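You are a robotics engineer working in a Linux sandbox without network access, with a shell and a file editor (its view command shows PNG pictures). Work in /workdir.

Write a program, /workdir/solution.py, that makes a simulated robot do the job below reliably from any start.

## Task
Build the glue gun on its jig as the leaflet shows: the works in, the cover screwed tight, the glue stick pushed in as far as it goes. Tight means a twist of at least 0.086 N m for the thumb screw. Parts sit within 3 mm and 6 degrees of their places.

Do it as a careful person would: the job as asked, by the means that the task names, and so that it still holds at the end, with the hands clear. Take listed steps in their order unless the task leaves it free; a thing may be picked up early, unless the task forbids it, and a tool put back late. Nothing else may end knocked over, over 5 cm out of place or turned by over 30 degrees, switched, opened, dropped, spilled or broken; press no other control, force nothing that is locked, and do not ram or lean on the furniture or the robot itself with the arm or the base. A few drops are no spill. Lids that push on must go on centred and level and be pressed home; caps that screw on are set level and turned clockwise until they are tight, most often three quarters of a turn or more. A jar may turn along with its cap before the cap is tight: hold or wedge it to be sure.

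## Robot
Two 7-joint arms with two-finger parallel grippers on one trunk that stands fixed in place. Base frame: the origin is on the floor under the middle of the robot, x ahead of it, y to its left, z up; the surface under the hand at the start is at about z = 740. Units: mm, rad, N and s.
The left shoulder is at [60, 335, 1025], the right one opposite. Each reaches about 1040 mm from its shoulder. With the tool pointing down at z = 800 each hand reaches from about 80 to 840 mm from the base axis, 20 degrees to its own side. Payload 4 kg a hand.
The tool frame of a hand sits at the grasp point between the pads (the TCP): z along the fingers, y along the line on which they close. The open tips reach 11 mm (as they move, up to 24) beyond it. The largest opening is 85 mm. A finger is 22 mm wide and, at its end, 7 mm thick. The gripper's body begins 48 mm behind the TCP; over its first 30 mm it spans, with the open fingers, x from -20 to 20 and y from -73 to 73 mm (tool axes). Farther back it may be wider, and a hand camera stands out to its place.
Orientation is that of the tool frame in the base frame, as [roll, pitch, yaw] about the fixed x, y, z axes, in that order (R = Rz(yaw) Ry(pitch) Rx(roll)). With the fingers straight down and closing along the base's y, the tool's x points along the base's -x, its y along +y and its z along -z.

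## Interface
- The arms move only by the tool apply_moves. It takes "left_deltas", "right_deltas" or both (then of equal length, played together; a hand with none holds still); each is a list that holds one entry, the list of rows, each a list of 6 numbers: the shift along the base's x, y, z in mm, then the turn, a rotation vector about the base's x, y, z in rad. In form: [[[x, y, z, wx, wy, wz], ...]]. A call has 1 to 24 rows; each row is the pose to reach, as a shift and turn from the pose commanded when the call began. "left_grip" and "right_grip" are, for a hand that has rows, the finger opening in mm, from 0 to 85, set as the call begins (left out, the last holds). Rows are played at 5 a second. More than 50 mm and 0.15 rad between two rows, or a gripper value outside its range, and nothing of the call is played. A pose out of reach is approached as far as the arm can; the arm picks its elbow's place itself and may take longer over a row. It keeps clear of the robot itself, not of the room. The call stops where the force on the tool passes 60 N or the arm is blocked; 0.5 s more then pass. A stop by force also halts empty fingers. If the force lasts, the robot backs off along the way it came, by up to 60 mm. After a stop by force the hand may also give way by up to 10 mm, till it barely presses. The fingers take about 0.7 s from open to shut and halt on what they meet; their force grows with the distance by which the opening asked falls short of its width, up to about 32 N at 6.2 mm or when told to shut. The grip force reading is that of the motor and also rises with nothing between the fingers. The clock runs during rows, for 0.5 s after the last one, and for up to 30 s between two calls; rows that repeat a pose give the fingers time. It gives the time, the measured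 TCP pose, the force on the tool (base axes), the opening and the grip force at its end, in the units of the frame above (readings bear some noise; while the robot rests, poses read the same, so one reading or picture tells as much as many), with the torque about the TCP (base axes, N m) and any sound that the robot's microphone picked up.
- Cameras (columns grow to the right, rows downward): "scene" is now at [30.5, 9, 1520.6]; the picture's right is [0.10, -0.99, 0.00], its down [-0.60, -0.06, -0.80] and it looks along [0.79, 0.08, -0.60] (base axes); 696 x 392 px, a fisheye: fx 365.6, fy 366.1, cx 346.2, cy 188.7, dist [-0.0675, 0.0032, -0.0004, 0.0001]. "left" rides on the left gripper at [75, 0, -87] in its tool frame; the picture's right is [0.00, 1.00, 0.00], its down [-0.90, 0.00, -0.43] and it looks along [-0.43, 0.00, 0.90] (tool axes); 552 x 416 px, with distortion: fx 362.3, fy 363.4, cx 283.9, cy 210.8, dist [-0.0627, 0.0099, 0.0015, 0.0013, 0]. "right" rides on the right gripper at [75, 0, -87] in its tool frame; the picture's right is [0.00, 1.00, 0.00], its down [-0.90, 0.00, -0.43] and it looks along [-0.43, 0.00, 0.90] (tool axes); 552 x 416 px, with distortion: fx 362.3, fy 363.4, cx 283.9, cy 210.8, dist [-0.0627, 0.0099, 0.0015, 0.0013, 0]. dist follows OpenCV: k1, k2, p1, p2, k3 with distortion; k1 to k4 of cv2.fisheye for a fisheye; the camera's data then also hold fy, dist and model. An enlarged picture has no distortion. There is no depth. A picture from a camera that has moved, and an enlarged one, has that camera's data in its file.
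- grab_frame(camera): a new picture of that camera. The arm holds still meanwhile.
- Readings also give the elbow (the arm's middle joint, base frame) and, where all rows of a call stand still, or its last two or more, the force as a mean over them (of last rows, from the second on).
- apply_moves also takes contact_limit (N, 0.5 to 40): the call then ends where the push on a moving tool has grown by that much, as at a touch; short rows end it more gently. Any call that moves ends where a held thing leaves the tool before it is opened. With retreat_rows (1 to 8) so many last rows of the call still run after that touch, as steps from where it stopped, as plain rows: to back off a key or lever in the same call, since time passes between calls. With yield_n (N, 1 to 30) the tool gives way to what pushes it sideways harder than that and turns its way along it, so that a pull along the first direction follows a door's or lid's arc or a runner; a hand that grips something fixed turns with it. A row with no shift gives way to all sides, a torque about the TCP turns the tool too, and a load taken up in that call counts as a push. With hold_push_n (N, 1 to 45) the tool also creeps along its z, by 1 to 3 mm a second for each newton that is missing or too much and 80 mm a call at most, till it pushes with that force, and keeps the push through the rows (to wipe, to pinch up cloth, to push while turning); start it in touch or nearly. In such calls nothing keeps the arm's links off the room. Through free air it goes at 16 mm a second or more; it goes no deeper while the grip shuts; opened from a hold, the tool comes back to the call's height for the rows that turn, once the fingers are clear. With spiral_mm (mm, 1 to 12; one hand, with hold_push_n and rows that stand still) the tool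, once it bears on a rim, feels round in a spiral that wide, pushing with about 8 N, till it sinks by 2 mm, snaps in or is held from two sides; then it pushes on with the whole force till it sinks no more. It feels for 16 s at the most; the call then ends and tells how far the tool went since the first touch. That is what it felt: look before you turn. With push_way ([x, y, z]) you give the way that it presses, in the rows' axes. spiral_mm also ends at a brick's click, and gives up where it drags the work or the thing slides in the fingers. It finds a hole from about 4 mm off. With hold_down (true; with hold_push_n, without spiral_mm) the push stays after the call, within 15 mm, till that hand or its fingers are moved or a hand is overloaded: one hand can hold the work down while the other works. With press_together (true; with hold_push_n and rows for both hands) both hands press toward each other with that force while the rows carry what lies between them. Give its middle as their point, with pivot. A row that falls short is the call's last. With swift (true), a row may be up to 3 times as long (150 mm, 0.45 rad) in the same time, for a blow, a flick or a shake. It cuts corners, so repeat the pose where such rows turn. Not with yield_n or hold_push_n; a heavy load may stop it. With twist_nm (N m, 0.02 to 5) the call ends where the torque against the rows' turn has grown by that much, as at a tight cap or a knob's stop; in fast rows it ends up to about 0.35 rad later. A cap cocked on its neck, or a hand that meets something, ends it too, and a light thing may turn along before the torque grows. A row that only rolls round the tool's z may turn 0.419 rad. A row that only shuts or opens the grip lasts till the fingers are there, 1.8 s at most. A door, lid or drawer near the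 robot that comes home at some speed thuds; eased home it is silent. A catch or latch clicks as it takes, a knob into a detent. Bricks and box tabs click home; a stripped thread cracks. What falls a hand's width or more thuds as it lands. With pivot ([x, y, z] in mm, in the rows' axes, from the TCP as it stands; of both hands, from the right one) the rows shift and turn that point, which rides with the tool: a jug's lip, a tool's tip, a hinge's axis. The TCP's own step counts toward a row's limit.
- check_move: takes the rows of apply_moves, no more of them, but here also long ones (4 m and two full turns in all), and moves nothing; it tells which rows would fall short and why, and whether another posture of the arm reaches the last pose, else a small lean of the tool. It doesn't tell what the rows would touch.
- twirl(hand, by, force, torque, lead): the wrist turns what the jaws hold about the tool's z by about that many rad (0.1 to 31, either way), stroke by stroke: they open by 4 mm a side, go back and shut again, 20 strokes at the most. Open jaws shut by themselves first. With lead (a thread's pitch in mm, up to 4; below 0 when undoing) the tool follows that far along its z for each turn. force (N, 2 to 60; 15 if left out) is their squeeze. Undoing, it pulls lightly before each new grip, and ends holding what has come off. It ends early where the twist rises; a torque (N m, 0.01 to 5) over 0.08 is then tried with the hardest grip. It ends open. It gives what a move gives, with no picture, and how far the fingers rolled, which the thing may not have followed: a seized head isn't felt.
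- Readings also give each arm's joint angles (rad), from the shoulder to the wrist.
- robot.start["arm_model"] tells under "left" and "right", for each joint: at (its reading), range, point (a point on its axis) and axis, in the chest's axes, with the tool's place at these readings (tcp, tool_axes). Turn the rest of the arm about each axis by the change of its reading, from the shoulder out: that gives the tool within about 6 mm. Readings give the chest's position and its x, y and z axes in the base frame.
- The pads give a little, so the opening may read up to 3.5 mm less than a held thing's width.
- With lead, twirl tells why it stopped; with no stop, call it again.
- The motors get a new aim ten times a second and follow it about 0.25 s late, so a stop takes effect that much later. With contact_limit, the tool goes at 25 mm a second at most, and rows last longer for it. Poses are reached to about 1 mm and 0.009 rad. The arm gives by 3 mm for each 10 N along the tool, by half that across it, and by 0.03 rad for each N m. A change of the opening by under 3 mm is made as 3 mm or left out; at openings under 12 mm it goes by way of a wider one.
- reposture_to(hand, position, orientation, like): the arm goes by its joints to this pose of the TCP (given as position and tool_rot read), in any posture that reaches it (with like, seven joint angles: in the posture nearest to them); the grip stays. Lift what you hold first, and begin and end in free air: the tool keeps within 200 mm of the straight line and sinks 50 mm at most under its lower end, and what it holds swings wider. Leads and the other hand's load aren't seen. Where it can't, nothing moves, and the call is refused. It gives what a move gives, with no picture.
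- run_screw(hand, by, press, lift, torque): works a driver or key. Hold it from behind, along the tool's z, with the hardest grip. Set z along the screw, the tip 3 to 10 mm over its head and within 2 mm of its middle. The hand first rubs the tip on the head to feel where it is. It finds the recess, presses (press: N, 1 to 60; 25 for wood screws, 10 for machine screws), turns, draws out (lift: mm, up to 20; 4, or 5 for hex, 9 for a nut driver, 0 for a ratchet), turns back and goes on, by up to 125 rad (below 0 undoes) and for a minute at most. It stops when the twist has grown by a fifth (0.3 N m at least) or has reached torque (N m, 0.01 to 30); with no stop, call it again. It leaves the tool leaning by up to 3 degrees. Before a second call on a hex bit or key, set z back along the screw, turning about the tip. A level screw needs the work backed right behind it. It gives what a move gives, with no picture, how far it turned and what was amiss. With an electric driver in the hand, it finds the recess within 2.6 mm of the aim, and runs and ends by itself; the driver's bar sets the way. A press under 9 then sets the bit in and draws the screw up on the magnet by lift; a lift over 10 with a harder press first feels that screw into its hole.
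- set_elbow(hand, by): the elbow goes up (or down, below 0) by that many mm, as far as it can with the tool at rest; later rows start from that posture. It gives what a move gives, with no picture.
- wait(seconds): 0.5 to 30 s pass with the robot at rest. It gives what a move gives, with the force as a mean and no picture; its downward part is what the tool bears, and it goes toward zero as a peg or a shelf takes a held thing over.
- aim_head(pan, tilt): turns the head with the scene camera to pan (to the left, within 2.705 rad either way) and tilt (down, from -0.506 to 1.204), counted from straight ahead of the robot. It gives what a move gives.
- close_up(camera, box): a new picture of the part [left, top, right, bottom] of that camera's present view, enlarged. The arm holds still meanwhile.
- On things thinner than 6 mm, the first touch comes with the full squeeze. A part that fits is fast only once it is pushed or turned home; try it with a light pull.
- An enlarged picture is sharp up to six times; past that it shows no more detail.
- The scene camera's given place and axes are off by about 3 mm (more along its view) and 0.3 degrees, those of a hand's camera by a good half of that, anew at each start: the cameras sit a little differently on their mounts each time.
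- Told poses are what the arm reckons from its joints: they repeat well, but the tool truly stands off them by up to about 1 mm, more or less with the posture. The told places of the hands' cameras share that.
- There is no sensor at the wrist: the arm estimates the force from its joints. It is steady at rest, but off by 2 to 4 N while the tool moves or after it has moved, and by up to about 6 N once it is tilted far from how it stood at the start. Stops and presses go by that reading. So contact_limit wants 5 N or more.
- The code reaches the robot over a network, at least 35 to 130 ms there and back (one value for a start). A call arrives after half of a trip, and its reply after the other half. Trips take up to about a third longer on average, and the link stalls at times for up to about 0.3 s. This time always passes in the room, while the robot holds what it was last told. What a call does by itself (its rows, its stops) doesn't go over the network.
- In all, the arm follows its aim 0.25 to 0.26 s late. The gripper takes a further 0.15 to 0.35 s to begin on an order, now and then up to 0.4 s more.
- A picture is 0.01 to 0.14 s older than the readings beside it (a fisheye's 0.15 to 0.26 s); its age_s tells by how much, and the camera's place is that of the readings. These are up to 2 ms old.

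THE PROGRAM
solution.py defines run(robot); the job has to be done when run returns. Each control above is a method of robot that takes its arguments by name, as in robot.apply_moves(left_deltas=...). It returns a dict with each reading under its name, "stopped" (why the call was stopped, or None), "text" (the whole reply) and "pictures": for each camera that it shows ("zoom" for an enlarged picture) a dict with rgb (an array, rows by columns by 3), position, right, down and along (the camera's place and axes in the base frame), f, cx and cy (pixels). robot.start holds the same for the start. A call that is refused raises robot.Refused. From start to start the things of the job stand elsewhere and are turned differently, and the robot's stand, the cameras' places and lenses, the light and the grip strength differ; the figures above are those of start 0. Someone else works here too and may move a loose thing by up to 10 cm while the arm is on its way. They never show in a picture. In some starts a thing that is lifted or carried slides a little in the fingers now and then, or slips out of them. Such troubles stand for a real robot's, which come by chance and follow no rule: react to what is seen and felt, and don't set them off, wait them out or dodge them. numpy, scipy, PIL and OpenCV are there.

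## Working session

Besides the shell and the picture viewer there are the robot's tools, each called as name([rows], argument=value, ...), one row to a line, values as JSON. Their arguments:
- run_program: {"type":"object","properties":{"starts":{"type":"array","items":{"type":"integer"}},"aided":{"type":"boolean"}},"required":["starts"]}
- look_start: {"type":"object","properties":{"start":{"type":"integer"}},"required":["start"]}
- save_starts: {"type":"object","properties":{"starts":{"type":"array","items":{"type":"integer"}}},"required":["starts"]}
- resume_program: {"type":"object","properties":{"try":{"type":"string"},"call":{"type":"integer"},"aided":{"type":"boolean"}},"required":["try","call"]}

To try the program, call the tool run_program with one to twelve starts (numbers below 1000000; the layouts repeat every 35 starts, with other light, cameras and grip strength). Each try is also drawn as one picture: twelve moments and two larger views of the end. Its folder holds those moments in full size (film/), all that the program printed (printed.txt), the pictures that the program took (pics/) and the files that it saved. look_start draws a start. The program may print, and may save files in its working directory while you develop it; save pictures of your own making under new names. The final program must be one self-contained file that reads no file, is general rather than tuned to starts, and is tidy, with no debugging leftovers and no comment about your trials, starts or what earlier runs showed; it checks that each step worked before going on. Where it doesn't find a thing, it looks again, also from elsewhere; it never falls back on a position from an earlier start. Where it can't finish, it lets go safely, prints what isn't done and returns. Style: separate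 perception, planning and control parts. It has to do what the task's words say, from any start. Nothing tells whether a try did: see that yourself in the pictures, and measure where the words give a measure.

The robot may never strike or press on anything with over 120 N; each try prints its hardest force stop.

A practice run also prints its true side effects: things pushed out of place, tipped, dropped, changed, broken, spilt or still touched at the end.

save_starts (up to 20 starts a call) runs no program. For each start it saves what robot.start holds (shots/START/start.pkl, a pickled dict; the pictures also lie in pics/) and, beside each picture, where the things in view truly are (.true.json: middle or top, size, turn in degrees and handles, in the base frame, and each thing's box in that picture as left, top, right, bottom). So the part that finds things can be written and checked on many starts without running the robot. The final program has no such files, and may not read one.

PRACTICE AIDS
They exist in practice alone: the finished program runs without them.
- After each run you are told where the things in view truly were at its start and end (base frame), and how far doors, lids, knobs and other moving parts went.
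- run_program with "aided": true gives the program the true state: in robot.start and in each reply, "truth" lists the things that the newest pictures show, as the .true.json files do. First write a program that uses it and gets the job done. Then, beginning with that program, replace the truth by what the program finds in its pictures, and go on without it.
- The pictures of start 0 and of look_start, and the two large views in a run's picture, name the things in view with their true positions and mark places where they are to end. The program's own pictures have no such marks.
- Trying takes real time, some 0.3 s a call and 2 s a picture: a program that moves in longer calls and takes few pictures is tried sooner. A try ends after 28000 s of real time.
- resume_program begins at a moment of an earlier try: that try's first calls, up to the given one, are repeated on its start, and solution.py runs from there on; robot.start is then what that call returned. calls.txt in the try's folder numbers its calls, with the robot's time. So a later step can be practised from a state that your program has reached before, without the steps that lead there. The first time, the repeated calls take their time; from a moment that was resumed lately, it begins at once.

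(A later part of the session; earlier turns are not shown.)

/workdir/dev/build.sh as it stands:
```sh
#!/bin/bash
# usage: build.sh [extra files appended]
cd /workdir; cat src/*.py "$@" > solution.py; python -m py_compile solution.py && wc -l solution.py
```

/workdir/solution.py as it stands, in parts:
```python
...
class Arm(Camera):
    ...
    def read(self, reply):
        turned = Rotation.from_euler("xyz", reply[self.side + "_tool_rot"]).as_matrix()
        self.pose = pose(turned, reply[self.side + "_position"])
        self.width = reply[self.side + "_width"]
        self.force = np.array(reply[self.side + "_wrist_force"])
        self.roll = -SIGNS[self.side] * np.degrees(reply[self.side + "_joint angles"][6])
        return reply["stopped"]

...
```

```bash
cd /workdir && cat src/70_job.py dev/dbg.py
```

```text
# ======================================================================================
# The job: looking
# ======================================================================================


class Stuck(Exception):
    """A step that cannot be done."""


class Bench:
    """The robot at its table: brings arms out and home, and looks for things."""

    def __init__(self, robot):
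        self.robot, self.world = robot, World()
        self.arms = {side: Arm(robot, side) for side in SIGNS}
        self.arm, self.head = self.arms["left"], None

    def ground(self, *left_out):
        return Ground(self.world.bodies(*left_out), self.world["leaflet"].pose)

    def park(self, *arms):
        for arm in arms:
            if gap(arm.pose, arm.home)[0] > 10:
                arm.travel(arm.home, self.ground())

    def use(self, side):
        """The arm of a side, with the other one out of its way."""
        self.arm = self.arms[side]
        self.park(*(arm for arm in self.arms.values() if arm is not self.arm))
        return self.arm

    def prepare(self):
        """Calibrate the cameras and find everything."""
        self.park(*self.arms.values())
        for arm in self.arms.values():
            for aside in (0, 120, 240):
                if aside:
                    arm.travel(moved(arm.home, -aside * SIGNS[arm.side] * Y), self.ground())
                if arm.calibrate() > 0.55:
                    break
            self.park(arm)
        self.head, housing = Head(self.robot), self.world["housing"]
        self.find_large_things()
        rough = housing.pose
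        housing.pose = refine(housing.kind, rough, self.views_of(housing.centre, 230, 115), 13, 1.5, 0.3)
        housing.pose = moved(levelled(housing.pose), Z * (JIG_TOP - housing.pose[2, 3]))
        housing.placed = True
        self.head.correction = shift(*apply(housing.pose, housing.shape.centre) - apply(rough, housing.shape.centre))
        for thing in self.world.known(housing):
            thing.pose = self.head.correction @ thing.pose
        self.world["jig"].pose = housing.pose
        self.survey(False)

    def find_large_things(self):
        world = self.world
        things = [world[name] for name in ("housing", "cover", "right board", "left board", "leaflet")]
        for thing in things:
            thing.pose = thing.pose if thing.placed else None
        world.clutter = []
        for middle, radius in (((620, 0), 560), ((680, 150), 420), ((680, -150), 420)):
            wide = self.head.look(np.r_[middle, JIG_TOP], radius)
            find_fixtures(world, wide, self.head.look)
            world.clutter = world.clutter or find_clutter(world, wide)
            if all(thing.pose is not None for thing in things):
                return
        missing = [thing.name for thing in things if thing.pose is None]
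        if missing != ["cover"]:
            raise Stuck("found no " + ", no ".join(missing))

    def survey(self, large_too=True):
        """Find all loose things anew with the head camera."""
        world = self.world
        self.park(*self.arms.values())
        missing = [t for t in world.things.values() if not t.placed and t.name not in (*FIXTURES, "cover")]
        for part in missing:
            part.pose = None
        if large_too:
            self.find_large_things()
        middle = apply(world["jig"].pose, JIG_MIDDLE)
        for x in (-40, -290, 150):
            if missing:
                views = [self.head.look(middle + (x, y, 0), 160) for y in range(-450, 451, 150)]
                missing = find_parts(world, missing, views)

    def scan(self, part):
        """Search the table for a part with the hand cameras."""
        middle = apply(self.world["jig"].pose, JIG_MIDDLE)
        for y, x in itertools.product((0, 180, 360, -180, -360), (50, -130)):
            if not find_parts(self.world, [part], self.views_of(middle + (x, y, 0), 290, 150, 1)):
                return

    def views_of(self, point, distance, radius, count=2):
        """Pictures of a point that one hand takes from different sides."""
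        ground = self.ground()
        costs = {side: plan_view(side, arm.aim, point, distance, [], ground)[1] + 2 * (arm is not self.arm)
                 for side, arm in self.arms.items()}
        arm, views, eyes = self.use(min(costs, key=costs.get)), [], []
        for _ in range(count + 2):
            goal, cost = plan_view(arm.side, arm.aim, point, distance, eyes, ground)
            if len(views) < count and np.isfinite(cost):
                eyes.append(apply(goal, CAMERA))
                arm.travel(goal, ground, 85)
                view = arm.look(point, radius)
                view.pose = moved(view.pose, Z * np.median(arm.height_errors))
                views += [view] * bool(view.off_centre(point) < 0.3)
        if not views:
            raise Stuck("no hand can look at the place")
        return views

    def inspect(self, part):
        """Measure a part and what lies around it from near by; returns whether it is there."""
        world, large = self.world, part.shape.reach > 60
        views = self.views_of(part.centre, *((230, 115) if large else (180, 55)))
        T = measure_part(world, part, views)
        if T is None:
            return False
        flat = lying_flat(part.kind, T)
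        part.pose = T if flat is None else flat
        if flat is not None:
            errors = self.arm.height_errors
            errors.append(np.median(errors) + part.centre[2] - apply(T, part.shape.centre)[2])
        remeasure_around(world, part, views)
        anchor = world["cover" if world["cover"].placed else "housing"]
        if part.name != "cover" and anchor in world.near(part.centre, 40):
            remeasure_anchor(world, anchor, part.centre, views)
        return True

    def locate(self, part):
        """Measure a part where it was last seen, or else search for it."""
        for attempt in range(6):
            if part.pose is None:
                self.survey()
            if part.pose is None:
                self.scan(part)
            if part.pose is None:
                part.misses = []
            elif self.inspect(part):
                part.misses = []
                return
            else:
                part.misses += [part.centre] * bool(attempt)
                part.pose = None
        raise Stuck(f"the {part.name} is nowhere to be seen")


# ======================================================================================
# The job: handling
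# ======================================================================================

HOVER = 30.0


class Handler:
    """Picks parts up, puts them in or down, and works on them."""

    def __init__(self, bench):
        self.bench, self.world = bench, bench.world
        self.part = self.in_hand = self.width = None

    @property
    def arm(self):
        return self.bench.arm

    def pick(self, part, transfer):
        """Grip a part and lift it; returns whether it came along."""
        arm, opening = self.bench.use(transfer.side), pick_opening(transfer.width)
        T, others = transfer.start, self.world.blockers(part, part.centre)
        above = moved(backed(T @ transfer.grasp, 12), 23 * Z)
        if not arm.travel(above, self.bench.ground(), opening):
            return False
        view = arm.look(apply(T @ transfer.grasp, 15 * Z), min(25 + part.shape.reach, 90))
        T = fit(part.shape, T, [view], (1, 1, 0.3, 0.01, 0.01, 1 / part.shape.reach), NEAR_REACHES, others)
        part.quality = evidence(part.shape, T, [view], others), gap(T, transfer.start)
        if evidence(part.shape, T, [view], others)[0] < 0.3:
            return False
        hand = T @ transfer.grasp
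        arm.follow(line(arm.aim, backed(hand, 12), 5) + line(backed(hand, 12), hand, 3), contact_limit=9)
        x, _, z = apply(inverse(hand), arm.pose[:3, 3])
        if np.hypot(x, z) < 2.5 and abs(arm.jaws(0) - transfer.width) < 2.5:
            self.part, self.width = part, transfer.width
            self.note_grip(shift(-x, 0, -z) @ inverse(transfer.grasp))
            arm.move(moved(arm.aim, 25 * Z), 8)
            if self.holds():
                return True
        self.release(opening)
        return False

    def note_grip(self, in_hand):
        self.in_hand, self.arm.load = in_hand, apply(in_hand, self.part.shape.corners)

    def holds(self):
        """Whether the part is still between the fingers; if so, its pose is brought up to date."""
        there = abs(self.arm.width - self.width) < 3
        if there:
            self.part.pose = self.arm.pose @ self.in_hand
        return there

    def release(self, opening):
        arm = self.arm
        arm.jaws(opening)
        self.part, arm.load = None, np.zeros((0, 3))
        arm.move(backed(arm.aim, 12), 6)
        arm.move(moved(arm.aim, 25 * Z), 12)

    def hand_for(self, T):
        """The hand pose that brings the held part to T."""
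        return T @ inverse(self.in_hand)

    def carry(self, T):
        """Take the held part to T; returns whether it got there."""
        return self.arm.travel(self.hand_for(T), self.bench.ground(self.part)) and self.holds()

    def sight(self, anchor, point, radius):
        """Measure the held part, and the thing that it goes into, in the same picture."""
        view = self.arm.look(point, radius)
        self.part.pose = measure_held(self.part, self.arm.pose, view)
        self.note_grip(inverse(self.arm.pose) @ self.part.pose)
        if anchor:
            remeasure_anchor(self.world, anchor, point, [view])

    def can_reach(self, T):
        hand = self.hand_for(T)[None]
        cramp = self.bench.ground(self.part).cramp(moved(hand, Z), self.width, self.width + 2)
        return np.isfinite(cramp + strain(self.arm.side, moved(hand, 20 * Z) @ shift(z=-8))).all()

    def lower(self, T, beyond):
        """Lower the held part until it touches or is beyond T; returns how far above T it is."""
        arm, hand = self.arm, self.hand_for(T)
        arm.touch(pose(arm.aim[:3, :3], np.r_[arm.aim[:2, 3], hand[2, 3] - beyond]), 9)
        return arm.pose[2, 3] - hand[2, 3]

    def wiggle(self, size, degrees, pivot):
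        """Feel around with the part barely pressed down, so that it can drop in."""
        arm = self.arm
        base = moved(arm.aim, Z * (arm.pose[2, 3] - arm.aim[2, 3] - 0.5))
        offsets = [shift(*pivot) @ turn(Z, degrees * k) @ shift(*-pivot) for k in (0, 0.5, -0.5, 1, -1)]
        offsets += [shift(*point) for point in circle((0, 0, 0), Z, 2 * size, 8)] + [np.eye(4)]
        arm.follow([offset @ base for offset in offsets for _ in range(2)])

    def put(self, transfer):
        """Put the held part where the transfer ends, feeling for the way in."""
        arm, part, anchor = self.arm, self.part, transfer.anchor
        tie = inverse(anchor.pose) @ transfer.end if anchor else None
        enough = {"screw": 6.5, "cover": 0.9}.get(part.kind.name, 1.8)
        goal = transfer.end
        for attempt in range(3):
            if not self.carry(moved(goal, HOVER * Z)):
                break
            point = apply(self.hand_for(goal), 15 * Z) + 0.6 * HOVER * Z
            self.sight(anchor, point, min(30 + part.shape.reach, 90))
            goal = anchor.pose @ tie if anchor else goal
            if not self.can_reach(goal):
                break
            arm.move(moved(self.hand_for(goal), (HOVER - 4) * Z))
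            height = self.lower(goal, 2 if anchor else 0.5)
            for size in (1.0, 1.6):
                if anchor and height > enough and self.holds():
                    pivot = apply(goal, (*BOSSES[0], 0) if part.name == "cover" else (0, 0, 0))
                    self.wiggle(size, size * min(2.5, 140 / part.shape.reach), pivot)
                    height = self.lower(goal, 2)
            if not self.holds():
                break
            if height <= enough or not anchor or attempt == 2 and height < 8:
                return self.release(release_opening(self.width))
            arm.move(moved(arm.aim, 12 * Z), 6)
        self.lay_down()

    def lay_down(self):
        """Set whatever the hand holds down on a free spot, as it is turned."""
        arm, part = self.arm, self.part
        if self.holds():
            T = part.kind.resting(moved(part.pose, free_spot(self.world, part) - part.centre), TABLE)
            if self.carry(moved(T, HOVER * Z)):
                self.lower(T, 8)
        if not self.holds():
            part.pose = None
        self.release(self.width + 15)

    def press(self, part, point):
        """Push a part down into its seat with the shut fingers, until they are at the point."""
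        side, hand = plan_press(point, self.bench.ground(part), self.arm.side)
        arm = self.bench.use(side)
        if arm.travel(moved(hand, HOVER * Z), self.bench.ground(), 0):
            arm.touch(moved(hand, -2 * Z), 9)
            for depth in (4, 7, 10, 12):
                stopped = arm.move(moved(hand, -depth * Z), 2)
                if stopped or arm.pose[2, 3] < hand[2, 3] + 0.3 or arm.force[2] > 47:
                    break
            arm.move(moved(hand, HOVER * Z), 6)


# ======================================================================================
# The job: its steps
# ======================================================================================


class Job:
    def __init__(self, robot):
        self.bench = Bench(robot)
        self.world, self.hands = self.bench.world, Handler(self.bench)

    @property
    def gun(self):
        return self.world["housing"].pose

    def error(self, part, place):
        """The shift and the turn (degrees) by which a part is off a place in the gun's frame."""
        goal = self.gun @ place
        T = part.kind.nearest(part.pose, goal)
        return T[:3, 3] - goal[:3, 3], gap(T, goal)[1]

    def bring(self, part, places, done, put=None):
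        """Move a part towards places in the gun's frame, again and again until done() is true."""
        bench, shunned = self.bench, {side: [] for side in SIGNS}
        anchor = self.world["cover" if self.world["cover"].placed else "housing"]
        for _ in range(12):
            bench.locate(part)
            if done():
                part.placed = True
                return
            goal = Place([self.gun @ place for place in places], anchor)
            transfer = plan_transfer(part.kind, part.pose, goal, stages_for(self.world, part),
                                     bench.ground(part), bench.arm.side, shunned)
            if transfer is None:
                continue
            if not self.hands.pick(part, transfer):
                shunned[transfer.side].append(transfer.start @ transfer.grasp)
            elif transfer.final and put:
                put(transfer)
            else:
                self.hands.put(transfer)
        raise Stuck(f"the {part.name} does not get to its place")

    def fit_work(self, name):
        part, seat = self.world[name], seat_of(name)

        def seated():
            for _ in range(3):
                offset, angle = self.error(part, seat)
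                if np.linalg.norm(offset[:2]) > 2.2 or angle > 10 or offset[2] > 7:
                    return False
                if offset[2] < 1.5 and angle < (2 if name == "cell" else 4.5):
                    return True
                if name != "cell":
                    return False
                along = np.clip(600 * part.kind.nearest(part.pose, self.gun @ seat)[2, 1], -22, 22)
                self.hands.press(part, apply(self.gun @ seat, (0, along, 9)))
                self.bench.locate(part)
            return False

        self.bring(part, [shift(z=4.5 * (name == "cell")) @ seat], seated)

    def steps(self):
        yield "the survey of the table", self.bench.prepare
        for name in WORKS:
            yield "the " + name, partial(self.fit_work, name)

    def run(self):
        steps = list(self.steps())
        try:
            while steps:
                steps[0][1]()
                steps.pop(0)
        except (Stuck, self.bench.robot.Refused) as reason:
            print(f"Stopped: {reason}. Not done:", ", ".join(name for name, _ in steps))
            if self.hands.part:
                self.hands.lay_down()
        self.bench.park(*self.bench.arms.values())


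def run(robot):
    Job(robot).run()


# ---- development hooks ----
import time, pickle, traceback, resource
np.set_printoptions(precision=1, suppress=True, linewidth=200)
cv2.setNumThreads(1)
LOG = open("log.txt", "w"); CLOCK = [0.0, 0]; PICS = []; VIEWS = []; JOB = []; T0 = time.time()
def d6(A, B): return difference(A, B) * [1, 1, 1, 57.3, 57.3, 57.3]
def fmt(x):
    if isinstance(x, (tuple, list)): return "(" + " ".join(map(fmt, x)) + ")"
    return "%.2f" % x if isinstance(x, (float, np.floating)) else str(x)
def log(*a): print("%4d c%d" % tuple(CLOCK), *map(fmt, a), file=LOG, flush=True)
def note(view, items, tag):
    im = (np.clip(view.light * 1.3, 0, 1) ** (1 / 2.2) * 255).astype(np.uint8)
    for shape, T in items:
        t = Trace(view, shape, T)
        for u, o in zip(view.project(t.points), t.outline): cv2.circle(im, (int(u[0] * 16), int(u[1] * 16)), 12, (255, 0, 255) if o else (0, 255, 255), -1, cv2.LINE_AA, 4)
    cv2.putText(im, "%d %s" % (len(PICS), tag), (5, 20), 0, .7, (255, 0, 0), 2); cv2.imwrite("n%03d.jpg" % len(PICS), im[..., ::-1]); PICS.append(tag); return "n%d" % (len(PICS) - 1)
def hook(owner, name):
    def deco(f):
        orig = owner[name] if isinstance(owner, dict) else getattr(owner, name)
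        g = lambda *a, **k: f(orig, *a, **k)
        if isinstance(owner, dict): owner[name] = g
        else: setattr(owner, name, g)
    return deco
class Spy:
    def __init__(self, robot): self._r = robot
    def __getattr__(self, n):
        f = getattr(self._r, n)
        if not callable(f) or n == "Refused": return f
        def g(**k):
            CLOCK[1] += 1; r = f(**k); CLOCK[0] = r.get("time", CLOCK[0])
            extra = [l for l in r["text"].split("\n") if l and not l.startswith(("left", "right", "time", "chest", "head", "stopped")) and n == "apply_moves"]
            if r.get("stopped") and "contact_limit" not in k or any("sound" in l or "heard" in l for l in extra): log("   !", n, str(r.get("stopped"))[:110], [l[:110] for l in extra])
            return r
        return g
G = globals()
def ingun(T): return inverse(JOB[0].gun) @ T
@hook(G, "measure_part")
def _(f, w, p, views):
    before = p.centre; T = f(w, p, views); P = p.pose if T is None else T
    log("  measure", p.name, T is not None, p.quality, "at", apply(P, p.shape.centre), "moved", apply(P, p.shape.centre) - before, "up", P[2, :3].round(2).tolist(), [note(v, [(p.shape, P)], p.name) for v in views]); return T
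@hook(G, "measure_held")
def _(f, p, hand, view):
    T = f(p, hand, view); d = d6(inverse(hand) @ T, inverse(hand) @ p.pose); log("  held", p.quality, d, note(view, [(p.shape, T)], "held " + p.name)); return T
@hook(G, "remeasure_anchor")
def _(f, w, a, point, views):
    P = a.pose; f(w, a, point, views); log("  anchor", a.name, a.quality, d6(a.pose, P)[[0, 1, 5]], note(views[0], [(a.shape, a.pose)], "anchor") if a.quality[0] < .5 else "")
@hook(G, "find_parts")
def _(f, w, parts, views):
    m = f(w, parts, views); log("find_parts", [(p.name, int(p.score), p.centre.round()) for p in parts if p not in m], "MISSING" if m else "", [p.name for p in m]); return m
@hook(G, "plan_transfer")
def _(f, kind, *a):
    t = time.process_time(); p = f(kind, *a); tl = lambda T: int(np.degrees(np.arccos(min(1, -(T @ p.grasp)[2, 2]))))
    log(" plan", kind.name, p and (p.side, p.width, "final" if p.final else "stage", p.cost, tl(p.start), tl(p.end)), "%.1fs" % (time.process_time() - t)); return p
@hook(Handler, "pick")
def _(f, s, part, tr):
    part.quality = None; r = f(s, part, tr); log(" pick" if r else " PICK FAILED", part.quality, "width", s.arm.width); return r
@hook(Handler, "lower")
def _(f, s, T, b):
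    h = f(s, T, b); log("  lower", h, "xy", d6(s.arm.pose, s.hand_for(T))[[0, 1, 3, 4, 5]], "F", s.arm.force); return h
@hook(Handler, "lay_down")
def _(f, s): log(" LAY DOWN", s.arm.width); return f(s)
@hook(Handler, "press")
def _(f, s, *a): f(s, *a); log(" press done")
@hook(Job, "error")
def _(f, s, p, place):
    e = f(s, p, place)
    if np.linalg.norm(e[0]) < 25: log("  error", p.name, e)
    return e
@hook(Arm, "travel")
def _(f, s, goal, *a):
    r = f(s, goal, *a)
    if not r: log("  TRAVEL SHORT", s.side, d6(s.pose, goal), "goal", goal[:3, 3], np.array(posture(s.side, goal)), "roll", s.roll)
    return r
@hook(Arm, "calibrate")
def _(f, s): r = f(s); log("calibrate", s.side, r, d6(s.correction, np.eye(4)), s.gain); return r
@hook(Job, "steps")
def _(f, s):
    for name, step in f(s):
        def g(name=name, step=step):
            log("==", name); step()
            pickle.dump(({n: (t.pose, t.placed) for n, t in s.world.things.items()}, s.world.clutter and [sh.solids[0].corners for sh, _ in s.world.clutter], {k: (a.correction, a.gain, a.height_errors, a.aim) for k, a in s.bench.arms.items()}, (s.bench.head.correction, s.bench.head.gain), s.bench.arm.side), open("state%d.pkl" % CLOCK[1], "wb")); log("== done", name)
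        yield name, g
def run(robot):
    job = Job(Spy(robot)); JOB.append(job)
    try: job.run()
    except Exception: print(traceback.format_exc()[-700:]); log(traceback.format_exc())
    print("t %d calls %d real %d cpu %d MB %d" % (*CLOCK, time.time() - T0, time.process_time(), resource.getrusage(0).ru_maxrss / 1024))
```

```bash
cd /workdir && dev/build.sh dev/dbg.py && python -c "import ast;ast.parse(open('solution.py').read())" && echo ok
```

```text
2061 solution.py
ok
```

run_program(starts=[2,6,14,0])

```text
start 2: the program ran to its end; ended at 756 s after 440 calls; force stops 0; side effects: none; picture: runs/032_start2/film.png
truly, at the start (base frame, mm): heater middle [689.0, 196.0, 758.0], turned -85.0 degrees; red stick sleeve middle [747.0, 296.0, 750.0], turned 99.0 degrees; white feed carriage middle [634.0, 216.0, 758.0], turned -85.0 degrees; black stick guide middle [654.0, 144.0, 758.0], turned 168.0 degrees; glue gun trigger middle [469.0, 25.0, 748.0], turned 106.0 degrees; power switch middle [747.0, 127.0, 754.0], turned 102.0 degrees; pilot light module middle [685.0, 300.0, 761.0], turned -127.0 degrees; battery cell middle [519.0, 187.0, 757.0], turned -96.0 degrees; charging module middle [648.0, 273.0, 757.0], turned -85.0 degrees; glue gun cover middle [616.0, -278.0, 755.0], turned -90.0 degrees; long glue stick middle [749.0, -275.0, 763.0], turned -90.0 degrees; thumb screw middle [543.0, -200.0, 761.0], turned -90.0 degrees; thumb screw middle [709.0, -174.0, 750.0], turned 22.0 degrees; thumb screw middle [501.0, -294.0, 751.0], turned 72.0 degrees; left gun parts board middle [612.0, 219.0, 748.0], turned -85.0 degrees; right gun parts board middle [638.0, -275.0, 752.0], turned -90.0 degrees
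truly, at the end (base frame, mm): heater middle [689.0, 48.0, 767.0], turned -90.0 degrees; red stick sleeve middle [689.0, -1.0, 767.0], turned 90.0 degrees; white feed carriage middle [690.0, -32.0, 767.0], turned 90.0 degrees; black stick guide middle [690.0, -82.0, 767.0], turned 90.0 degrees; glue gun trigger middle [430.0, -2.0, 748.0], turned -85.0 degrees; power switch middle [665.0, -75.0, 771.0], turned 90.0 degrees; pilot light module middle [669.0, -52.0, 771.0], turned -180.0 degrees; battery cell middle [519.0, 187.0, 757.0], turned -96.0 degrees; charging module middle [648.0, 273.0, 757.0], turned -85.0 degrees; glue gun cover middle [616.0, -278.0, 755.0], turned -90.0 degrees; long glue stick middle [749.0, -275.0, 763.0], turned -90.0 degrees; thumb screw middle [709.0, -174.0, 750.0], turned 22.0 degrees; thumb screw middle [501.0, -294.0, 751.0], turned 72.0 degrees; denim shorts middle [597.0, 564.0, 773.0], its own corners (two of the hem, then the upper outer ends) [[587.0, 518.0, 741.0], [717.0, 527.0, 741.0], [715.0, 632.0, 746.0], [567.0, 657.0, 742.0]], the middle of its top edge [673.0, 584.0, 741.0], 18% lying open; right gun parts board middle [638.0, -275.0, 752.0], turned -90.0 degrees; left gun parts board middle [612.0, 219.0, 748.0], turned -85.0 degrees
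Stopped: the trigger does not get to its place. Not done: the trigger, the charging module, the cell
t 755 calls 440 real 826 cpu 97 MB 324

start 6: the program ran to its end; ended at 648 s after 353 calls; force stops 0; side effects: none; picture: runs/032_start6/film.png
truly, at the start (base frame, mm): heater middle [753.0, 282.0, 758.0], turned -90.0 degrees; red stick sleeve middle [641.0, 361.0, 758.0], turned -4.0 degrees; white feed carriage middle [702.0, 325.0, 758.0], turned 71.0 degrees; black stick guide middle [711.0, 253.0, 758.0], turned -26.0 degrees; glue gun trigger middle [511.0, 240.0, 748.0], turned 92.0 degrees; power switch middle [747.0, 389.0, 762.0], turned 112.0 degrees; pilot light module middle [774.0, 371.0, 761.0], turned -89.0 degrees; battery cell middle [623.0, 311.0, 757.0], turned -90.0 degrees; charging module middle [671.0, 369.0, 757.0], turned -98.0 degrees; glue gun cover middle [666.0, -179.0, 755.0], turned -90.0 degrees; long glue stick middle [799.0, -175.0, 763.0], turned -90.0 degrees; thumb screw middle [741.0, -66.0, 748.0], turned -43.0 degrees; thumb screw middle [593.0, -145.0, 761.0], turned -90.0 degrees; thumb screw middle [504.0, -222.0, 748.0], turned -67.0 degrees; right gun parts board middle [688.0, -175.0, 752.0], turned -90.0 degrees; left gun parts board middle [678.0, 310.0, 748.0], turned -90.0 degrees
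truly, at the end (base frame, mm): heater middle [740.0, 149.0, 767.0], turned -90.0 degrees; red stick sleeve middle [740.0, 100.0, 767.0], turned -90.0 degrees; white feed carriage middle [740.0, 68.0, 767.0], turned -90.0 degrees; black stick guide middle [740.0, 18.0, 767.0], turned -90.0 degrees; glue gun trigger middle [690.0, 67.0, 765.0], turned -78.0 degrees; power switch middle [716.0, 25.0, 771.0], turned 90.0 degrees; pilot light module middle [720.0, 49.0, 771.0], turned -180.0 degrees; battery cell middle [623.0, 311.0, 757.0], turned -90.0 degrees; charging module middle [671.0, 369.0, 757.0], turned -98.0 degrees; glue gun cover middle [666.0, -179.0, 755.0], turned -90.0 degrees; long glue stick middle [799.0, -175.0, 763.0], turned -90.0 degrees; thumb screw middle [741.0, -66.0, 748.0], turned -43.0 degrees; yellow backdrop cloth middle [682.0, -558.0, 767.0], its own corners [[619.0, -453.0, 741.0], [684.0, -514.0, 741.0], [743.0, -611.0, 769.0], [721.0, -504.0, 757.0]], 18% lying open; left gun parts board middle [678.0, 310.0, 748.0], turned -90.0 degrees; denim shorts middle [647.0, 664.0, 773.0], its own corners (two of the hem, then the upper outer ends) [[637.0, 618.0, 741.0], [767.0, 627.0, 741.0], [765.0, 732.0, 746.0], [617.0, 757.0, 742.0]], the middle of its top edge [723.0, 684.0, 741.0], 18% lying open
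Stopped: the trigger does not get to its place. Not done: the trigger, the charging module, the cell
t 647 calls 353 real 699 cpu 109 MB 300

start 14: the program ran to its end; ended at 734 s after 422 calls; force stops 0; side effects: none; picture: runs/032_start14/film.png
truly, at the start (base frame, mm): heater middle [771.0, 230.0, 758.0], turned 114.0 degrees; red stick sleeve middle [697.0, 329.0, 758.0], turned 39.0 degrees; white feed carriage middle [653.0, 196.0, 758.0], turned 70.0 degrees; black stick guide middle [700.0, 205.0, 758.0], turned -90.0 degrees; glue gun trigger middle [520.0, 96.0, 748.0], turned 28.0 degrees; power switch middle [763.0, 318.0, 762.0], turned 154.0 degrees; pilot light module middle [715.0, 295.0, 761.0], turned 48.0 degrees; battery cell middle [540.0, 246.0, 749.0], turned -163.0 degrees; charging module middle [632.0, 338.0, 757.0], turned 116.0 degrees; glue gun cover middle [666.0, -228.0, 755.0], turned -90.0 degrees; long glue stick middle [799.0, -225.0, 763.0], turned -90.0 degrees; thumb screw middle [593.0, -150.0, 761.0], turned -90.0 degrees; thumb screw middle [648.0, -125.0, 750.0], turned 16.0 degrees; thumb screw middle [522.0, -227.0, 748.0], turned -2.0 degrees; left gun parts board middle [678.0, 260.0, 748.0], turned -90.0 degrees; right gun parts board middle [688.0, -225.0, 752.0], turned -90.0 degrees
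truly, at the end (base frame, mm): heater middle [740.0, 98.0, 767.0], turned -90.0 degrees; red stick sleeve middle [741.0, 51.0, 769.0], turned 90.0 degrees; white feed carriage middle [741.0, 18.0, 767.0], turned -90.0 degrees; black stick guide middle [740.0, -32.0, 767.0], turned -90.0 degrees; glue gun trigger middle [688.0, 20.0, 765.0], turned -89.0 degrees; power switch middle [716.0, -25.0, 771.0], turned 90.0 degrees; pilot light module middle [719.0, -2.0, 770.0], turned -2.0 degrees; battery cell middle [667.0, -28.0, 766.0], turned -80.0 degrees; charging module middle [619.0, -37.0, 766.0], turned -80.0 degrees; glue gun cover middle [666.0, -228.0, 755.0], turned -90.0 degrees; long glue stick middle [799.0, -225.0, 763.0], turned -90.0 degrees; thumb screw middle [648.0, -125.0, 750.0], turned 16.0 degrees; thumb screw middle [522.0, -227.0, 748.0], turned -2.0 degrees; denim shorts middle [647.0, 614.0, 773.0], its own corners (two of the hem, then the upper outer ends) [[637.0, 569.0, 741.0], [767.0, 577.0, 741.0], [765.0, 682.0, 746.0], [617.0, 707.0, 742.0]], the middle of its top edge [723.0, 634.0, 741.0], 18% lying open; yellow backdrop cloth middle [682.0, -607.0, 767.0], its own corners [[619.0, -503.0, 741.0], [684.0, -563.0, 741.0], [743.0, -661.0, 769.0], [722.0, -554.0, 757.0]], 18% lying open
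t 734 calls 422 real 778 cpu 131 MB 369

start 0: the program ran to its end; ended at 1081 s after 610 calls; force stops 0; side effects: none; picture: runs/032_start0/film.png
truly, at the start (base frame, mm): heater middle [777.0, 152.0, 758.0], turned 60.0 degrees; red stick sleeve middle [744.0, 289.0, 758.0], turned 174.0 degrees; white feed carriage middle [750.0, 231.0, 758.0], turned 49.0 degrees; black stick guide middle [696.0, 171.0, 758.0], turned 14.0 degrees; glue gun trigger middle [534.0, 192.0, 748.0], turned -168.0 degrees; power switch middle [616.0, 318.0, 746.0], turned -149.0 degrees; pilot light module middle [779.0, 288.0, 761.0], turned 73.0 degrees; battery cell middle [515.0, 66.0, 749.0], turned 125.0 degrees; charging module middle [573.0, 304.0, 745.0], turned 164.0 degrees; glue gun cover middle [666.0, -279.0, 755.0], turned -90.0 degrees; long glue stick middle [799.0, -275.0, 763.0], turned -90.0 degrees; thumb screw middle [588.0, -172.0, 749.0], turned 166.0 degrees; thumb screw middle [593.0, -245.0, 761.0], turned -90.0 degrees; thumb screw middle [547.0, -279.0, 748.0], turned -144.0 degrees; right gun parts board middle [688.0, -275.0, 752.0], turned -90.0 degrees; glue gun housing middle [673.0, -28.0, 765.0], turned -90.0 degrees
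truly, at the end (base frame, mm): heater middle [739.0, 49.0, 767.0], turned -90.0 degrees; red stick sleeve middle [740.0, 1.0, 767.0], turned 90.0 degrees; white feed carriage middle [740.0, -31.0, 767.0], turned 90.0 degrees; black stick guide middle [740.0, -81.0, 767.0], turned 90.0 degrees; glue gun trigger middle [392.0, -2.0, 748.0], turned -83.0 degrees; power switch middle [716.0, -74.0, 771.0], turned -90.0 degrees; pilot light module middle [719.0, -51.0, 770.0], turned 90.0 degrees; battery cell middle [515.0, 66.0, 749.0], turned 125.0 degrees; charging module middle [573.0, 304.0, 745.0], turned 164.0 degrees; glue gun cover middle [666.0, -279.0, 755.0], turned -90.0 degrees; long glue stick middle [799.0, -275.0, 763.0], turned -90.0 degrees; thumb screw middle [593.0, -245.0, 761.0], turned -90.0 degrees; thumb screw middle [547.0, -279.0, 748.0], turned -144.0 degrees; denim shorts middle [647.0, 564.0, 773.0], its own corners (two of the hem, then the upper outer ends) [[637.0, 518.0, 741.0], [767.0, 527.0, 741.0], [765.0, 632.0, 746.0], [617.0, 657.0, 742.0]], the middle of its top edge [723.0, 584.0, 741.0], 18% lying open; right gun parts board middle [688.0, -275.0, 752.0], turned -90.0 degrees
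Stopped: the trigger does not get to its place. Not done: the trigger, the charging module, the cell
t 1080 calls 610 real 1225 cpu 155 MB 352
```

```bash
cd /workdir && cut -c1-210 runs/032_start14/log.txt
```

```text
   0 c0 == the survey of the table
   7 c7 calibrate left 0.78 [-0.3  0.7  3.  -0.   0.1 -0. ] [1.4 1.6 1.6]
  12 c12 calibrate right 0.82 [2.1 0.  4.  0.3 0.1 0. ] [0.6 0.8 0.8]
  32 c40 find_parts ((sleeve 97 [699. 328. 758.]) (heater 125 [773. 228. 758.]) (guide 99 [702. 204. 758.]) (carriage 61 [655. 195. 758.]) (pilot light 50 [717. 294. 761.]) (switch 82 [765. 317. 762.]) (trigger
  32 c40 == done the survey of the table
  32 c40 == the sleeve
  48 c44   measure sleeve False (0.35 0.00 True) at [699.2 327.7 758. ] moved [0. 0. 0.] up (0.00 -0.00 1.00) (n0 n1)
  53 c64 find_parts ((sleeve 97 [664. 295. 757.]) (heater 125 [773. 228. 758.]) (guide 100 [702. 204. 758.]) (carriage 62 [655. 195. 758.]) (pilot light 50 [717. 294. 761.]) (switch 81 [765. 317. 762.]) (trigge
  71 c68   measure sleeve True (0.65 1.00 False) at [661.6 295.5 757.6] moved [-2.4  0.2  0.6] up (-0.00 0.01 1.00) (n2 n3)
  71 c68  plan sleeve (left 18 final 1.86 9 9) 0.6s
  79 c73  pick ((0.76 47.14) (0.60 0.38)) width 18.00
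  82 c75   held ((0.82 28.71) (0.84 30.09)) [ 0.2  0.3  0.2  0.  -0.5  0.3] n4
  82 c75   anchor housing (0.75 522.42) [ 0.2 -0.3 -0. ] 
  86 c77   lower -0.40 xy [ 0.4 -0.3  0.  -0.2 -0. ] F [0.  1.5 2.8]
  94 c84   measure sleeve True (0.62 0.98 False) at [741.6  47.8 767.8] moved [ 0.2 -0.3  1.2] up (-0.02 0.07 1.00) (n5 n6)
  94 c84   anchor housing (0.72 1174.80) [ 0.4  0.1 -0. ] 
  94 c84   error sleeve ([ 0.2 -0.7  0. ] 0.11)
  94 c84 == done the sleeve
  94 c84 == the heater
 103 c89   measure heater True (0.40 0.61 True) at [772.5 228.6 756.6] moved [-0.   0.5 -1.4] up (-0.03 -0.00 1.00) (n7 n8)
 103 c89  plan heater (left 20 stage 14.10 10 10) 0.4s
 113 c94  pick ((0.78 88.05) (1.16 0.39)) width 20.00
 118 c96   held ((0.78 65.56) (0.80 65.10)) [-0.6  0.2  0.6 -0.  -0.3  0.3] n9
 121 c98   lower 0.92 xy [ 0.3  0.1 -0.2 -0.1 -0.2] F [-0.3  1.8  1.6]
 131 c105   measure heater True (0.71 0.66 False) at [430.8   0.2 749.6] moved [ 0.4  0.1 -1.3] up (-0.01 -0.01 1.00) (n10 n11)
 131 c105  plan heater (left 20 final 4.09 14 15) 0.0s
 141 c110  pick ((0.69 79.97) (0.72 0.49)) width 20.00
 150 c113   held ((0.77 82.79) (0.77 82.88)) [-0.1  0.7  0.3 -0.   0.3 -0.1] n12
 150 c113   anchor housing (0.70 297.78) [-0.1  0.4  0.1] 
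 154 c115   lower -0.57 xy [ 0.5 -0.1 -0.1 -0.1  0.2] F [-2.2  1.  -0.4]
 164 c122   measure heater True (0.64 0.74 False) at [741.6  97.6 766.8] moved [-0.2 -0.7  0.5] up (0.01 0.01 1.00) (n13 n14)
 164 c122   anchor housing (0.62 372.31) [ 0.2 -0.6 -0.2] 
 164 c122   error heater ([-0.  -0.2  0. ] 0.04)
 164 c122 == done the heater
 164 c122 == the guide
 171 c126   measure guide True (0.60 0.67 False) at [700.5 204.2 757.8] moved [-1.3  0.6  0.5] up (-0.01 0.03 1.00) (n15 n16)
 171 c126  plan guide (left 22 final 3.84 14 15) 0.6s
 181 c131  pick ((0.75 50.59) (0.96 0.49)) width 22.00
 183 c133   held ((0.65 29.50) (0.77 39.36)) [ 0.1  0.6  0.1  1.6  0.1 -0.2] n17
 183 c133   anchor housing (0.77 398.46) [-0.4 -0.3 -0.1] 
 187 c135   lower 1.59 xy [ 0.9  0.   0.2 -0.2  0.2] F [-0.3 -1.3  1.7]
 199 c143   measure guide False (0.54 0.30 True) at [741.8 -33.4 768.5] moved [0. 0. 0.] up (0.00 0.00 -1.00) (n18 n19)
 205 c163 find_parts ((guide 51 [737. -31. 774.]) (carriage 59 [655. 195. 758.]) (pilot light 50 [717. 294. 761.]) (switch 81 [765. 317. 762.]) (trigger 137 [521.  95. 749.]) (charging module 79 [635. 337. 757.
 224 c167   measure guide True (0.67 0.41 False) at [741.3 -31.2 767.1] moved [ 4.4  0.1 -6.9] up (0.01 1.00 0.01) (n20 n21)
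 224 c167   anchor housing (0.66 853.99) [-0.3  2.3  0.8] 
 224 c167   error guide ([ 0.1  0.  -1. ] 90.00)
 224 c167  plan guide (left 22 stage 24.12 55 34) 0.9s
 235 c172  pick ((0.73 41.54) (1.60 1.31)) width 22.00
 241 c175   held ((0.64 24.58) (0.81 40.92)) [-0.3 -0.4  2.   0.7  5.2  0.4] n22
 245 c177   lower -0.52 xy [ 0.3 -0.4 -0.2 -0.1  0.1] F [ 1.2 -1.7 -2.4]
 254 c184   measure guide True (0.70 0.81 False) at [430.   -4.3 748.7] moved [-0.3 -3.9 -0.7] up (-0.00 1.00 0.01) (n23 n24)
 254 c184  plan guide (left 22 final 16.13 34 55) 0.9s
 265 c189  pick ((0.87 63.07) (0.59 0.18)) width 22.00
 271 c192   held ((0.76 30.36) (0.78 30.67)) [ 0.9  0.1  0.2 -0.1  1.6 -0.2] n25
 271 c192   anchor housing (0.80 172.01) [ 0.2 -1.3 -0.3] 
 275 c194   lower 5.18 xy [ 0.1 -0.4 -0.  -0.1  0.2] F [-1.9 -2.8 -1.8]
 283 c197   lower 1.18 xy [ 0.1 -0.2 -0.  -0.3 -0. ] F [-3.5 -0.3  1.6]
 299 c205   measure guide True (0.59 0.34 True) at [741.5 -32.7 767.3] moved [ 0.2  0.1 -0.8] up (-0.03 0.02 1.00) (n26 n27)
 299 c205   anchor housing (0.64 715.33) [ 0.1  0.4 -0.1] 
 299 c205   error guide ([ 0.3 -0.5  0. ] 0.10)
 299 c205 == done the guide
 299 c205 == the carriage
 307 c209   measure carriage True (0.59 0.87 True) at [653.8 195.5 758.6] moved [-1.1  0.6  0.6] up (0.01 0.01 1.00) (n28 n29)
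 307 c209  plan carriage (left 16 final 5.54 15 15) 0.6s
 322 c215  pick ((0.85 57.51) (0.62 0.24)) width 16.00
 329 c218   held ((0.60 12.52) (0.65 21.46)) [ 2.8 -0.1 -7.6  0.1 -5.5  0.2] n30
 329 c218   anchor housing (0.76 454.06) [-0.1  0.6  0.2] 
 329 c218  LAY DOWN 16.00
 335 c220   lower 5.54 xy [-0.1 -0.4 -0.   0.1 -0. ] F [ 0.2  0.3 -1.9]
 346 c227   measure carriage True (0.71 0.92 False) at [436.1  -0.  750.2] moved [ 6.2  0.4 -6.3] up (0.00 0.01 1.00) (n31 n32)
 346 c227  plan carriage (left 16 final 5.31 14 15) 0.1s
 355 c232  pick ((0.89 61.45) (1.19 0.43)) width 16.00
 358 c234   held ((0.88 28.33) (0.89 29.18)) [-0.2  0.3  0.   0.2 -0.7  0.3] n33
 358 c234   anchor housing (0.75 427.28) [ 0.3 -1.  -0.3] 
 361 c236   lower 0.13 xy [ 0.1 -0.5 -0.   0.1 -0.2] F [ 0.  -0.7  1.9]
 370 c243   measure carriage True (0.77 0.67 False) at [742.   17.4 767.6] moved [0.7 0.4 0.6] up (-0.01 -0.01 1.00) (n34 n35)
 370 c243   anchor housing (0.68 1041.79) [0.2 0.3 0.1] 
 370 c243   error carriage ([ 0.5 -0.3  0. ] 0.33)
 370 c243 == done the carriage
 370 c243 == the pilot light
 377 c247   measure pilot light True (0.68 0.45 False) at [716.2 294.3 761.1] moved [-0.7  0.5 -0.3] up (0.01 -0.01 1.00) (n36 n37)
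 377 c247  plan pilot light (left 11 final 2.60 10 10) 0.3s
 386 c252  pick ((0.74 39.90) (0.41 0.46)) width 11.20
 388 c254   held ((0.79 23.21) (0.81 24.14)) [ 0.7  0.3  0.1 -0.3  0.9  0.1] n38
 388 c254   anchor housing (0.78 385.94) [0.2 0.2 0.1] 
 392 c256   lower -0.03 xy [ 0.2 -0.1 -0.  -0.2 -0.2] F [ 0.2  2.2 -0.9]
 402 c263   measure pilot light True (0.70 0.32 False) at [720.2  -2.1 770.4] moved [-0.8 -0.3  0.1] up (0.01 -0.02 1.00) (n39 n40)
 402 c263   anchor housing (0.72 1202.84) [-0.8 -0.3 -0.2] 
 402 c263   error pilot light ([ 0.3 -0.2  0. ] 0.46)
 402 c263 == done the pilot light
 402 c263 == the switch
 409 c267   measure switch True (0.68 0.81 False) at [764.1 317.3 761.7] moved [-0.2 -0.  -0.2] up (-0.00 -0.00 1.00) (n41 n42)
 409 c267  plan switch (left 7 final 2.49 15 15) 0.7s
 420 c272  pick ((0.89 71.87) (1.14 0.36)) width 6.80
 423 c274   held ((0.70 17.41) (0.72 19.21)) [ 0.4  0.2  0.1 -0.  -1.6  0.2] n43
 423 c274   anchor housing (0.77 410.79) [-0.1  1.   0. ] 
 427 c276   lower 1.19 xy [-0.5 -0.   0.1 -0.2  0. ] F [-3.   0.8  1.8]
 436 c283   measure switch True (0.67 0.66 False) at [717.6 -24.3 771. ] moved [ 1.1  0.1 -1.2] up (0.01 -0.00 1.00) (n44 n45)
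 436 c283   anchor housing (0.63 808.90) [ 0.2 -0.4  0.2] 
 436 c283   error switch ([ 0.4  0.6 -0. ] 0.04)
 436 c283 == done the switch
 436 c283 == the trigger
 444 c287   measure trigger True (0.60 0.58 True) at [519.9  95.  747.3] moved [-1.4  0.1 -1.7] up (-0.02 0.05 1.00) (n46 n47)
 444 c287  plan trigger (left 13.00 final 3.10 13 10) 0.7s
 459 c292  pick ((0.64 84.19) (0.28 0.17)) width 12.40
 464 c294   held ((0.31 1.29) (0.34 7.63)) [-0.3  0.3 -0.2  0.  -0.6 -0.3] n48
 464 c294   anchor housing (0.74 426.98) [-0.6  0.6  0. ] 
 468 c296   lower -0.36 xy [ 0.  -0.5  0.3 -0.1 -0.1] F [-1.4 -1.8  0.4]
 478 c303   measure trigger True (0.49 0.60 True) at [689.3  18.3 764.9] moved [ 1.5 -2.7 -0.6] up (-0.02 0.05 1.00) (n49 n50)
 478 c303   anchor housing (0.59 643.71) [ 0.5 -0.6 -0. ] 
 478 c303   error trigger ([ 0.3 -0.2  0.2] 7.05)
 478 c303  plan trigger (left 13.00 final 6.90 12 10) 0.1s
 495 c309  PICK FAILED ((0.63 82.00) (0.35 0.36)) width 20.00
 501 c313   measure trigger True (0.55 0.63 True) at [689.3  18.6 764.6] moved [ 0.   0.3 -0.3] up (-0.02 0.05 1.00) (n51 n52)
 501 c313   anchor housing (0.65 753.80) [ 0.2  0.2 -0. ] 
 501 c313   error trigger ([ 0.1 -0.1 -0.1] 7.01)
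 501 c313  plan trigger (left 13.00 final 6.91 13 10) 0.1s
 518 c319  PICK FAILED ((0.64 70.55) (0.72 1.61)) width 20.00
 524 c323   measure trigger True (0.51 0.46 True) at [689.6  18.  764.5] moved [ 0.3 -0.6 -0.1] up (-0.02 0.06 1.00) (n53 n54)
 524 c323   anchor housing (0.66 729.26) [ 0.4 -0.5 -0. ] 
 524 c323   error trigger ([ 0.1 -0.4  0. ] 7.03)
 524 c323  plan trigger (right 13.00 final 7.92 13 10) 0.1s
 545 c330  PICK FAILED ((0.34 7.54) (0.65 0.19)) width 19.20
 551 c334   measure trigger True (0.53 0.59 True) at [688.5  19.7 763.9] moved [-1.1  1.7 -0.6] up (-0.02 0.06 1.00) (n55 n56)
 551 c334   anchor housing (0.68 897.33) [-1.1  1.7  0.1] 
 551 c334   error trigger ([ 0.2 -0.4 -0.6] 6.77)
 551 c334  plan trigger (right 13.00 final 11.01 28 25) 0.1s
 569 c340  PICK FAILED ((0.56 59.73) (0.99 0.84)) width 20.00
 576 c344   measure trigger True (0.41 0.60 True) at [688.9  19.3 764.3] moved [ 0.4 -0.4  0.4] up (-0.02 0.06 1.00) (n57 n58)
 576 c344   anchor housing (0.52 503.34) [ 0.3 -0.5 -0.1] 
 576 c344   error trigger ([ 0.3 -0.3 -0.2] 6.98)
 576 c344  plan trigger (left 13.00 final 11.33 38 35) 0.1s
 600 c351  pick ((0.60 45.42) (1.63 1.09)) width 12.00
 602 c353   held ((0.64 33.69) (0.65 34.34)) [ 0.3  0.9  0.1  0.4 -0.3 -2.1] n59
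 602 c353   anchor housing (0.79 357.66) [ 1.3 -2.8 -0.3] 
 606 c355   lower 0.57 xy [ 0.3  0.2  0.1 -0.2 -0. ] F [-1.  -1.3  3.6]
 616 c362   measure trigger True (0.53 0.44 True) at [689.3  19.  764.5] moved [-0.3 -0.6 -2. ] up (-0.02 0.06 1.00) (n60 n61)
 616 c362   anchor housing (0.67 759.03) [-0.1  0.4  0. ] 
 616 c362   error trigger ([ 0.1 -0.3 -0. ] 3.90)
 616 c362 == done the trigger
 616 c362 == the charging module
 630 c366   measure charging module True (0.64 0.90 False) at [633.1 337.4 756.4] moved [-1.5  0.4 -0.6] up (0.01 -0.04 1.00) (n62 n63)
 630 c366  plan charging module (left 20 final 3.07 0 0) 0.7s
 640 c371  pick ((0.81 47.74) (0.67 0.85)) width 20.00
 647 c374   held ((0.76 31.35) (0.77 32.39)) [-0.7  0.9 -0.1  0.5 -0.6  0.4] n64
 647 c374   anchor housing (0.83 294.92) [-1.1  1.3  0.2] 
 651 c376   lower -0.14 xy [ 0.3 -0.   0.  -0.2  0.1] F [-1.1  0.8  1.3]
 660 c383   measure charging module True (0.66 0.67 False) at [620.  -37.8 766.1] moved [ 0.4 -0.8  0.4] up (-0.03 -0.02 1.00) (n65 n66)
 660 c383   anchor housing (0.70 598.90) [ 0.1 -0.4  0.1] 
 660 c383   error charging module ([ 0.7 -0.3 -0. ] 1.47)
 660 c383 == done the charging module
 660 c383 == the cell
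 666 c387   measure cell True (0.64 0.97 False) at [540.9 244.9 748.8] moved [-1.7 -0.6 -0.2] up (1.00 -0.00 0.00) (n67 n68)
 666 c387  plan cell (left 18 final 5.06 5 5) 1.1s
 677 c392  pick ((0.78 101.42) (0.25 0.27)) width 18.00
 681 c394   held ((0.78 83.74) (0.82 90.69)) [ 0.1  0.8  0.4 -0.   0.4  0.3] n69
 681 c394   anchor housing (0.75 305.85) [ 0.8 -1.  -0.1] 
 684 c396   lower -0.94 xy [ 0.2 -0.3  0.2  0.1 -0.4] F [-1.6 -0.6  0.7]
 693 c403   measure cell True (0.82 0.74 False) at [667.8 -29.5 769.8] moved [-0.   0.1  0.3] up (1.00 0.01 0.00) (n70 n71)
 693 c403   anchor housing (0.69 702.82) [-0.2  0.  -0.1] 
 693 c403   error cell ([ 0.3 -0.3  3.1] 0.23)
 707 c409  press done
 712 c413   measure cell True (0.69 0.56 False) at [667.1 -29.1 767.7] moved [-0.7  0.4 -1.4] up (1.00 -0.00 0.00) (n72 n73)
 712 c413   anchor housing (0.59 642.84) [-0.7  0.4 -0.2] 
 712 c413   error cell ([ 0.4 -0.9  3.1] 0.12)
 723 c417  press done
 728 c421   measure cell True (0.74 0.64 False) at [667.3 -28.7 765.9] moved [ 0.2  0.4 -3.2] up (1.00 -0.00 0.00) (n74 n75)
 728 c421   anchor housing (0.54 551.68) [-0.5 -0.3  0.1] 
 728 c421   error cell ([ 0.7 -1.2 -0.1] 0.09)
 728 c421 == done the cell
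```

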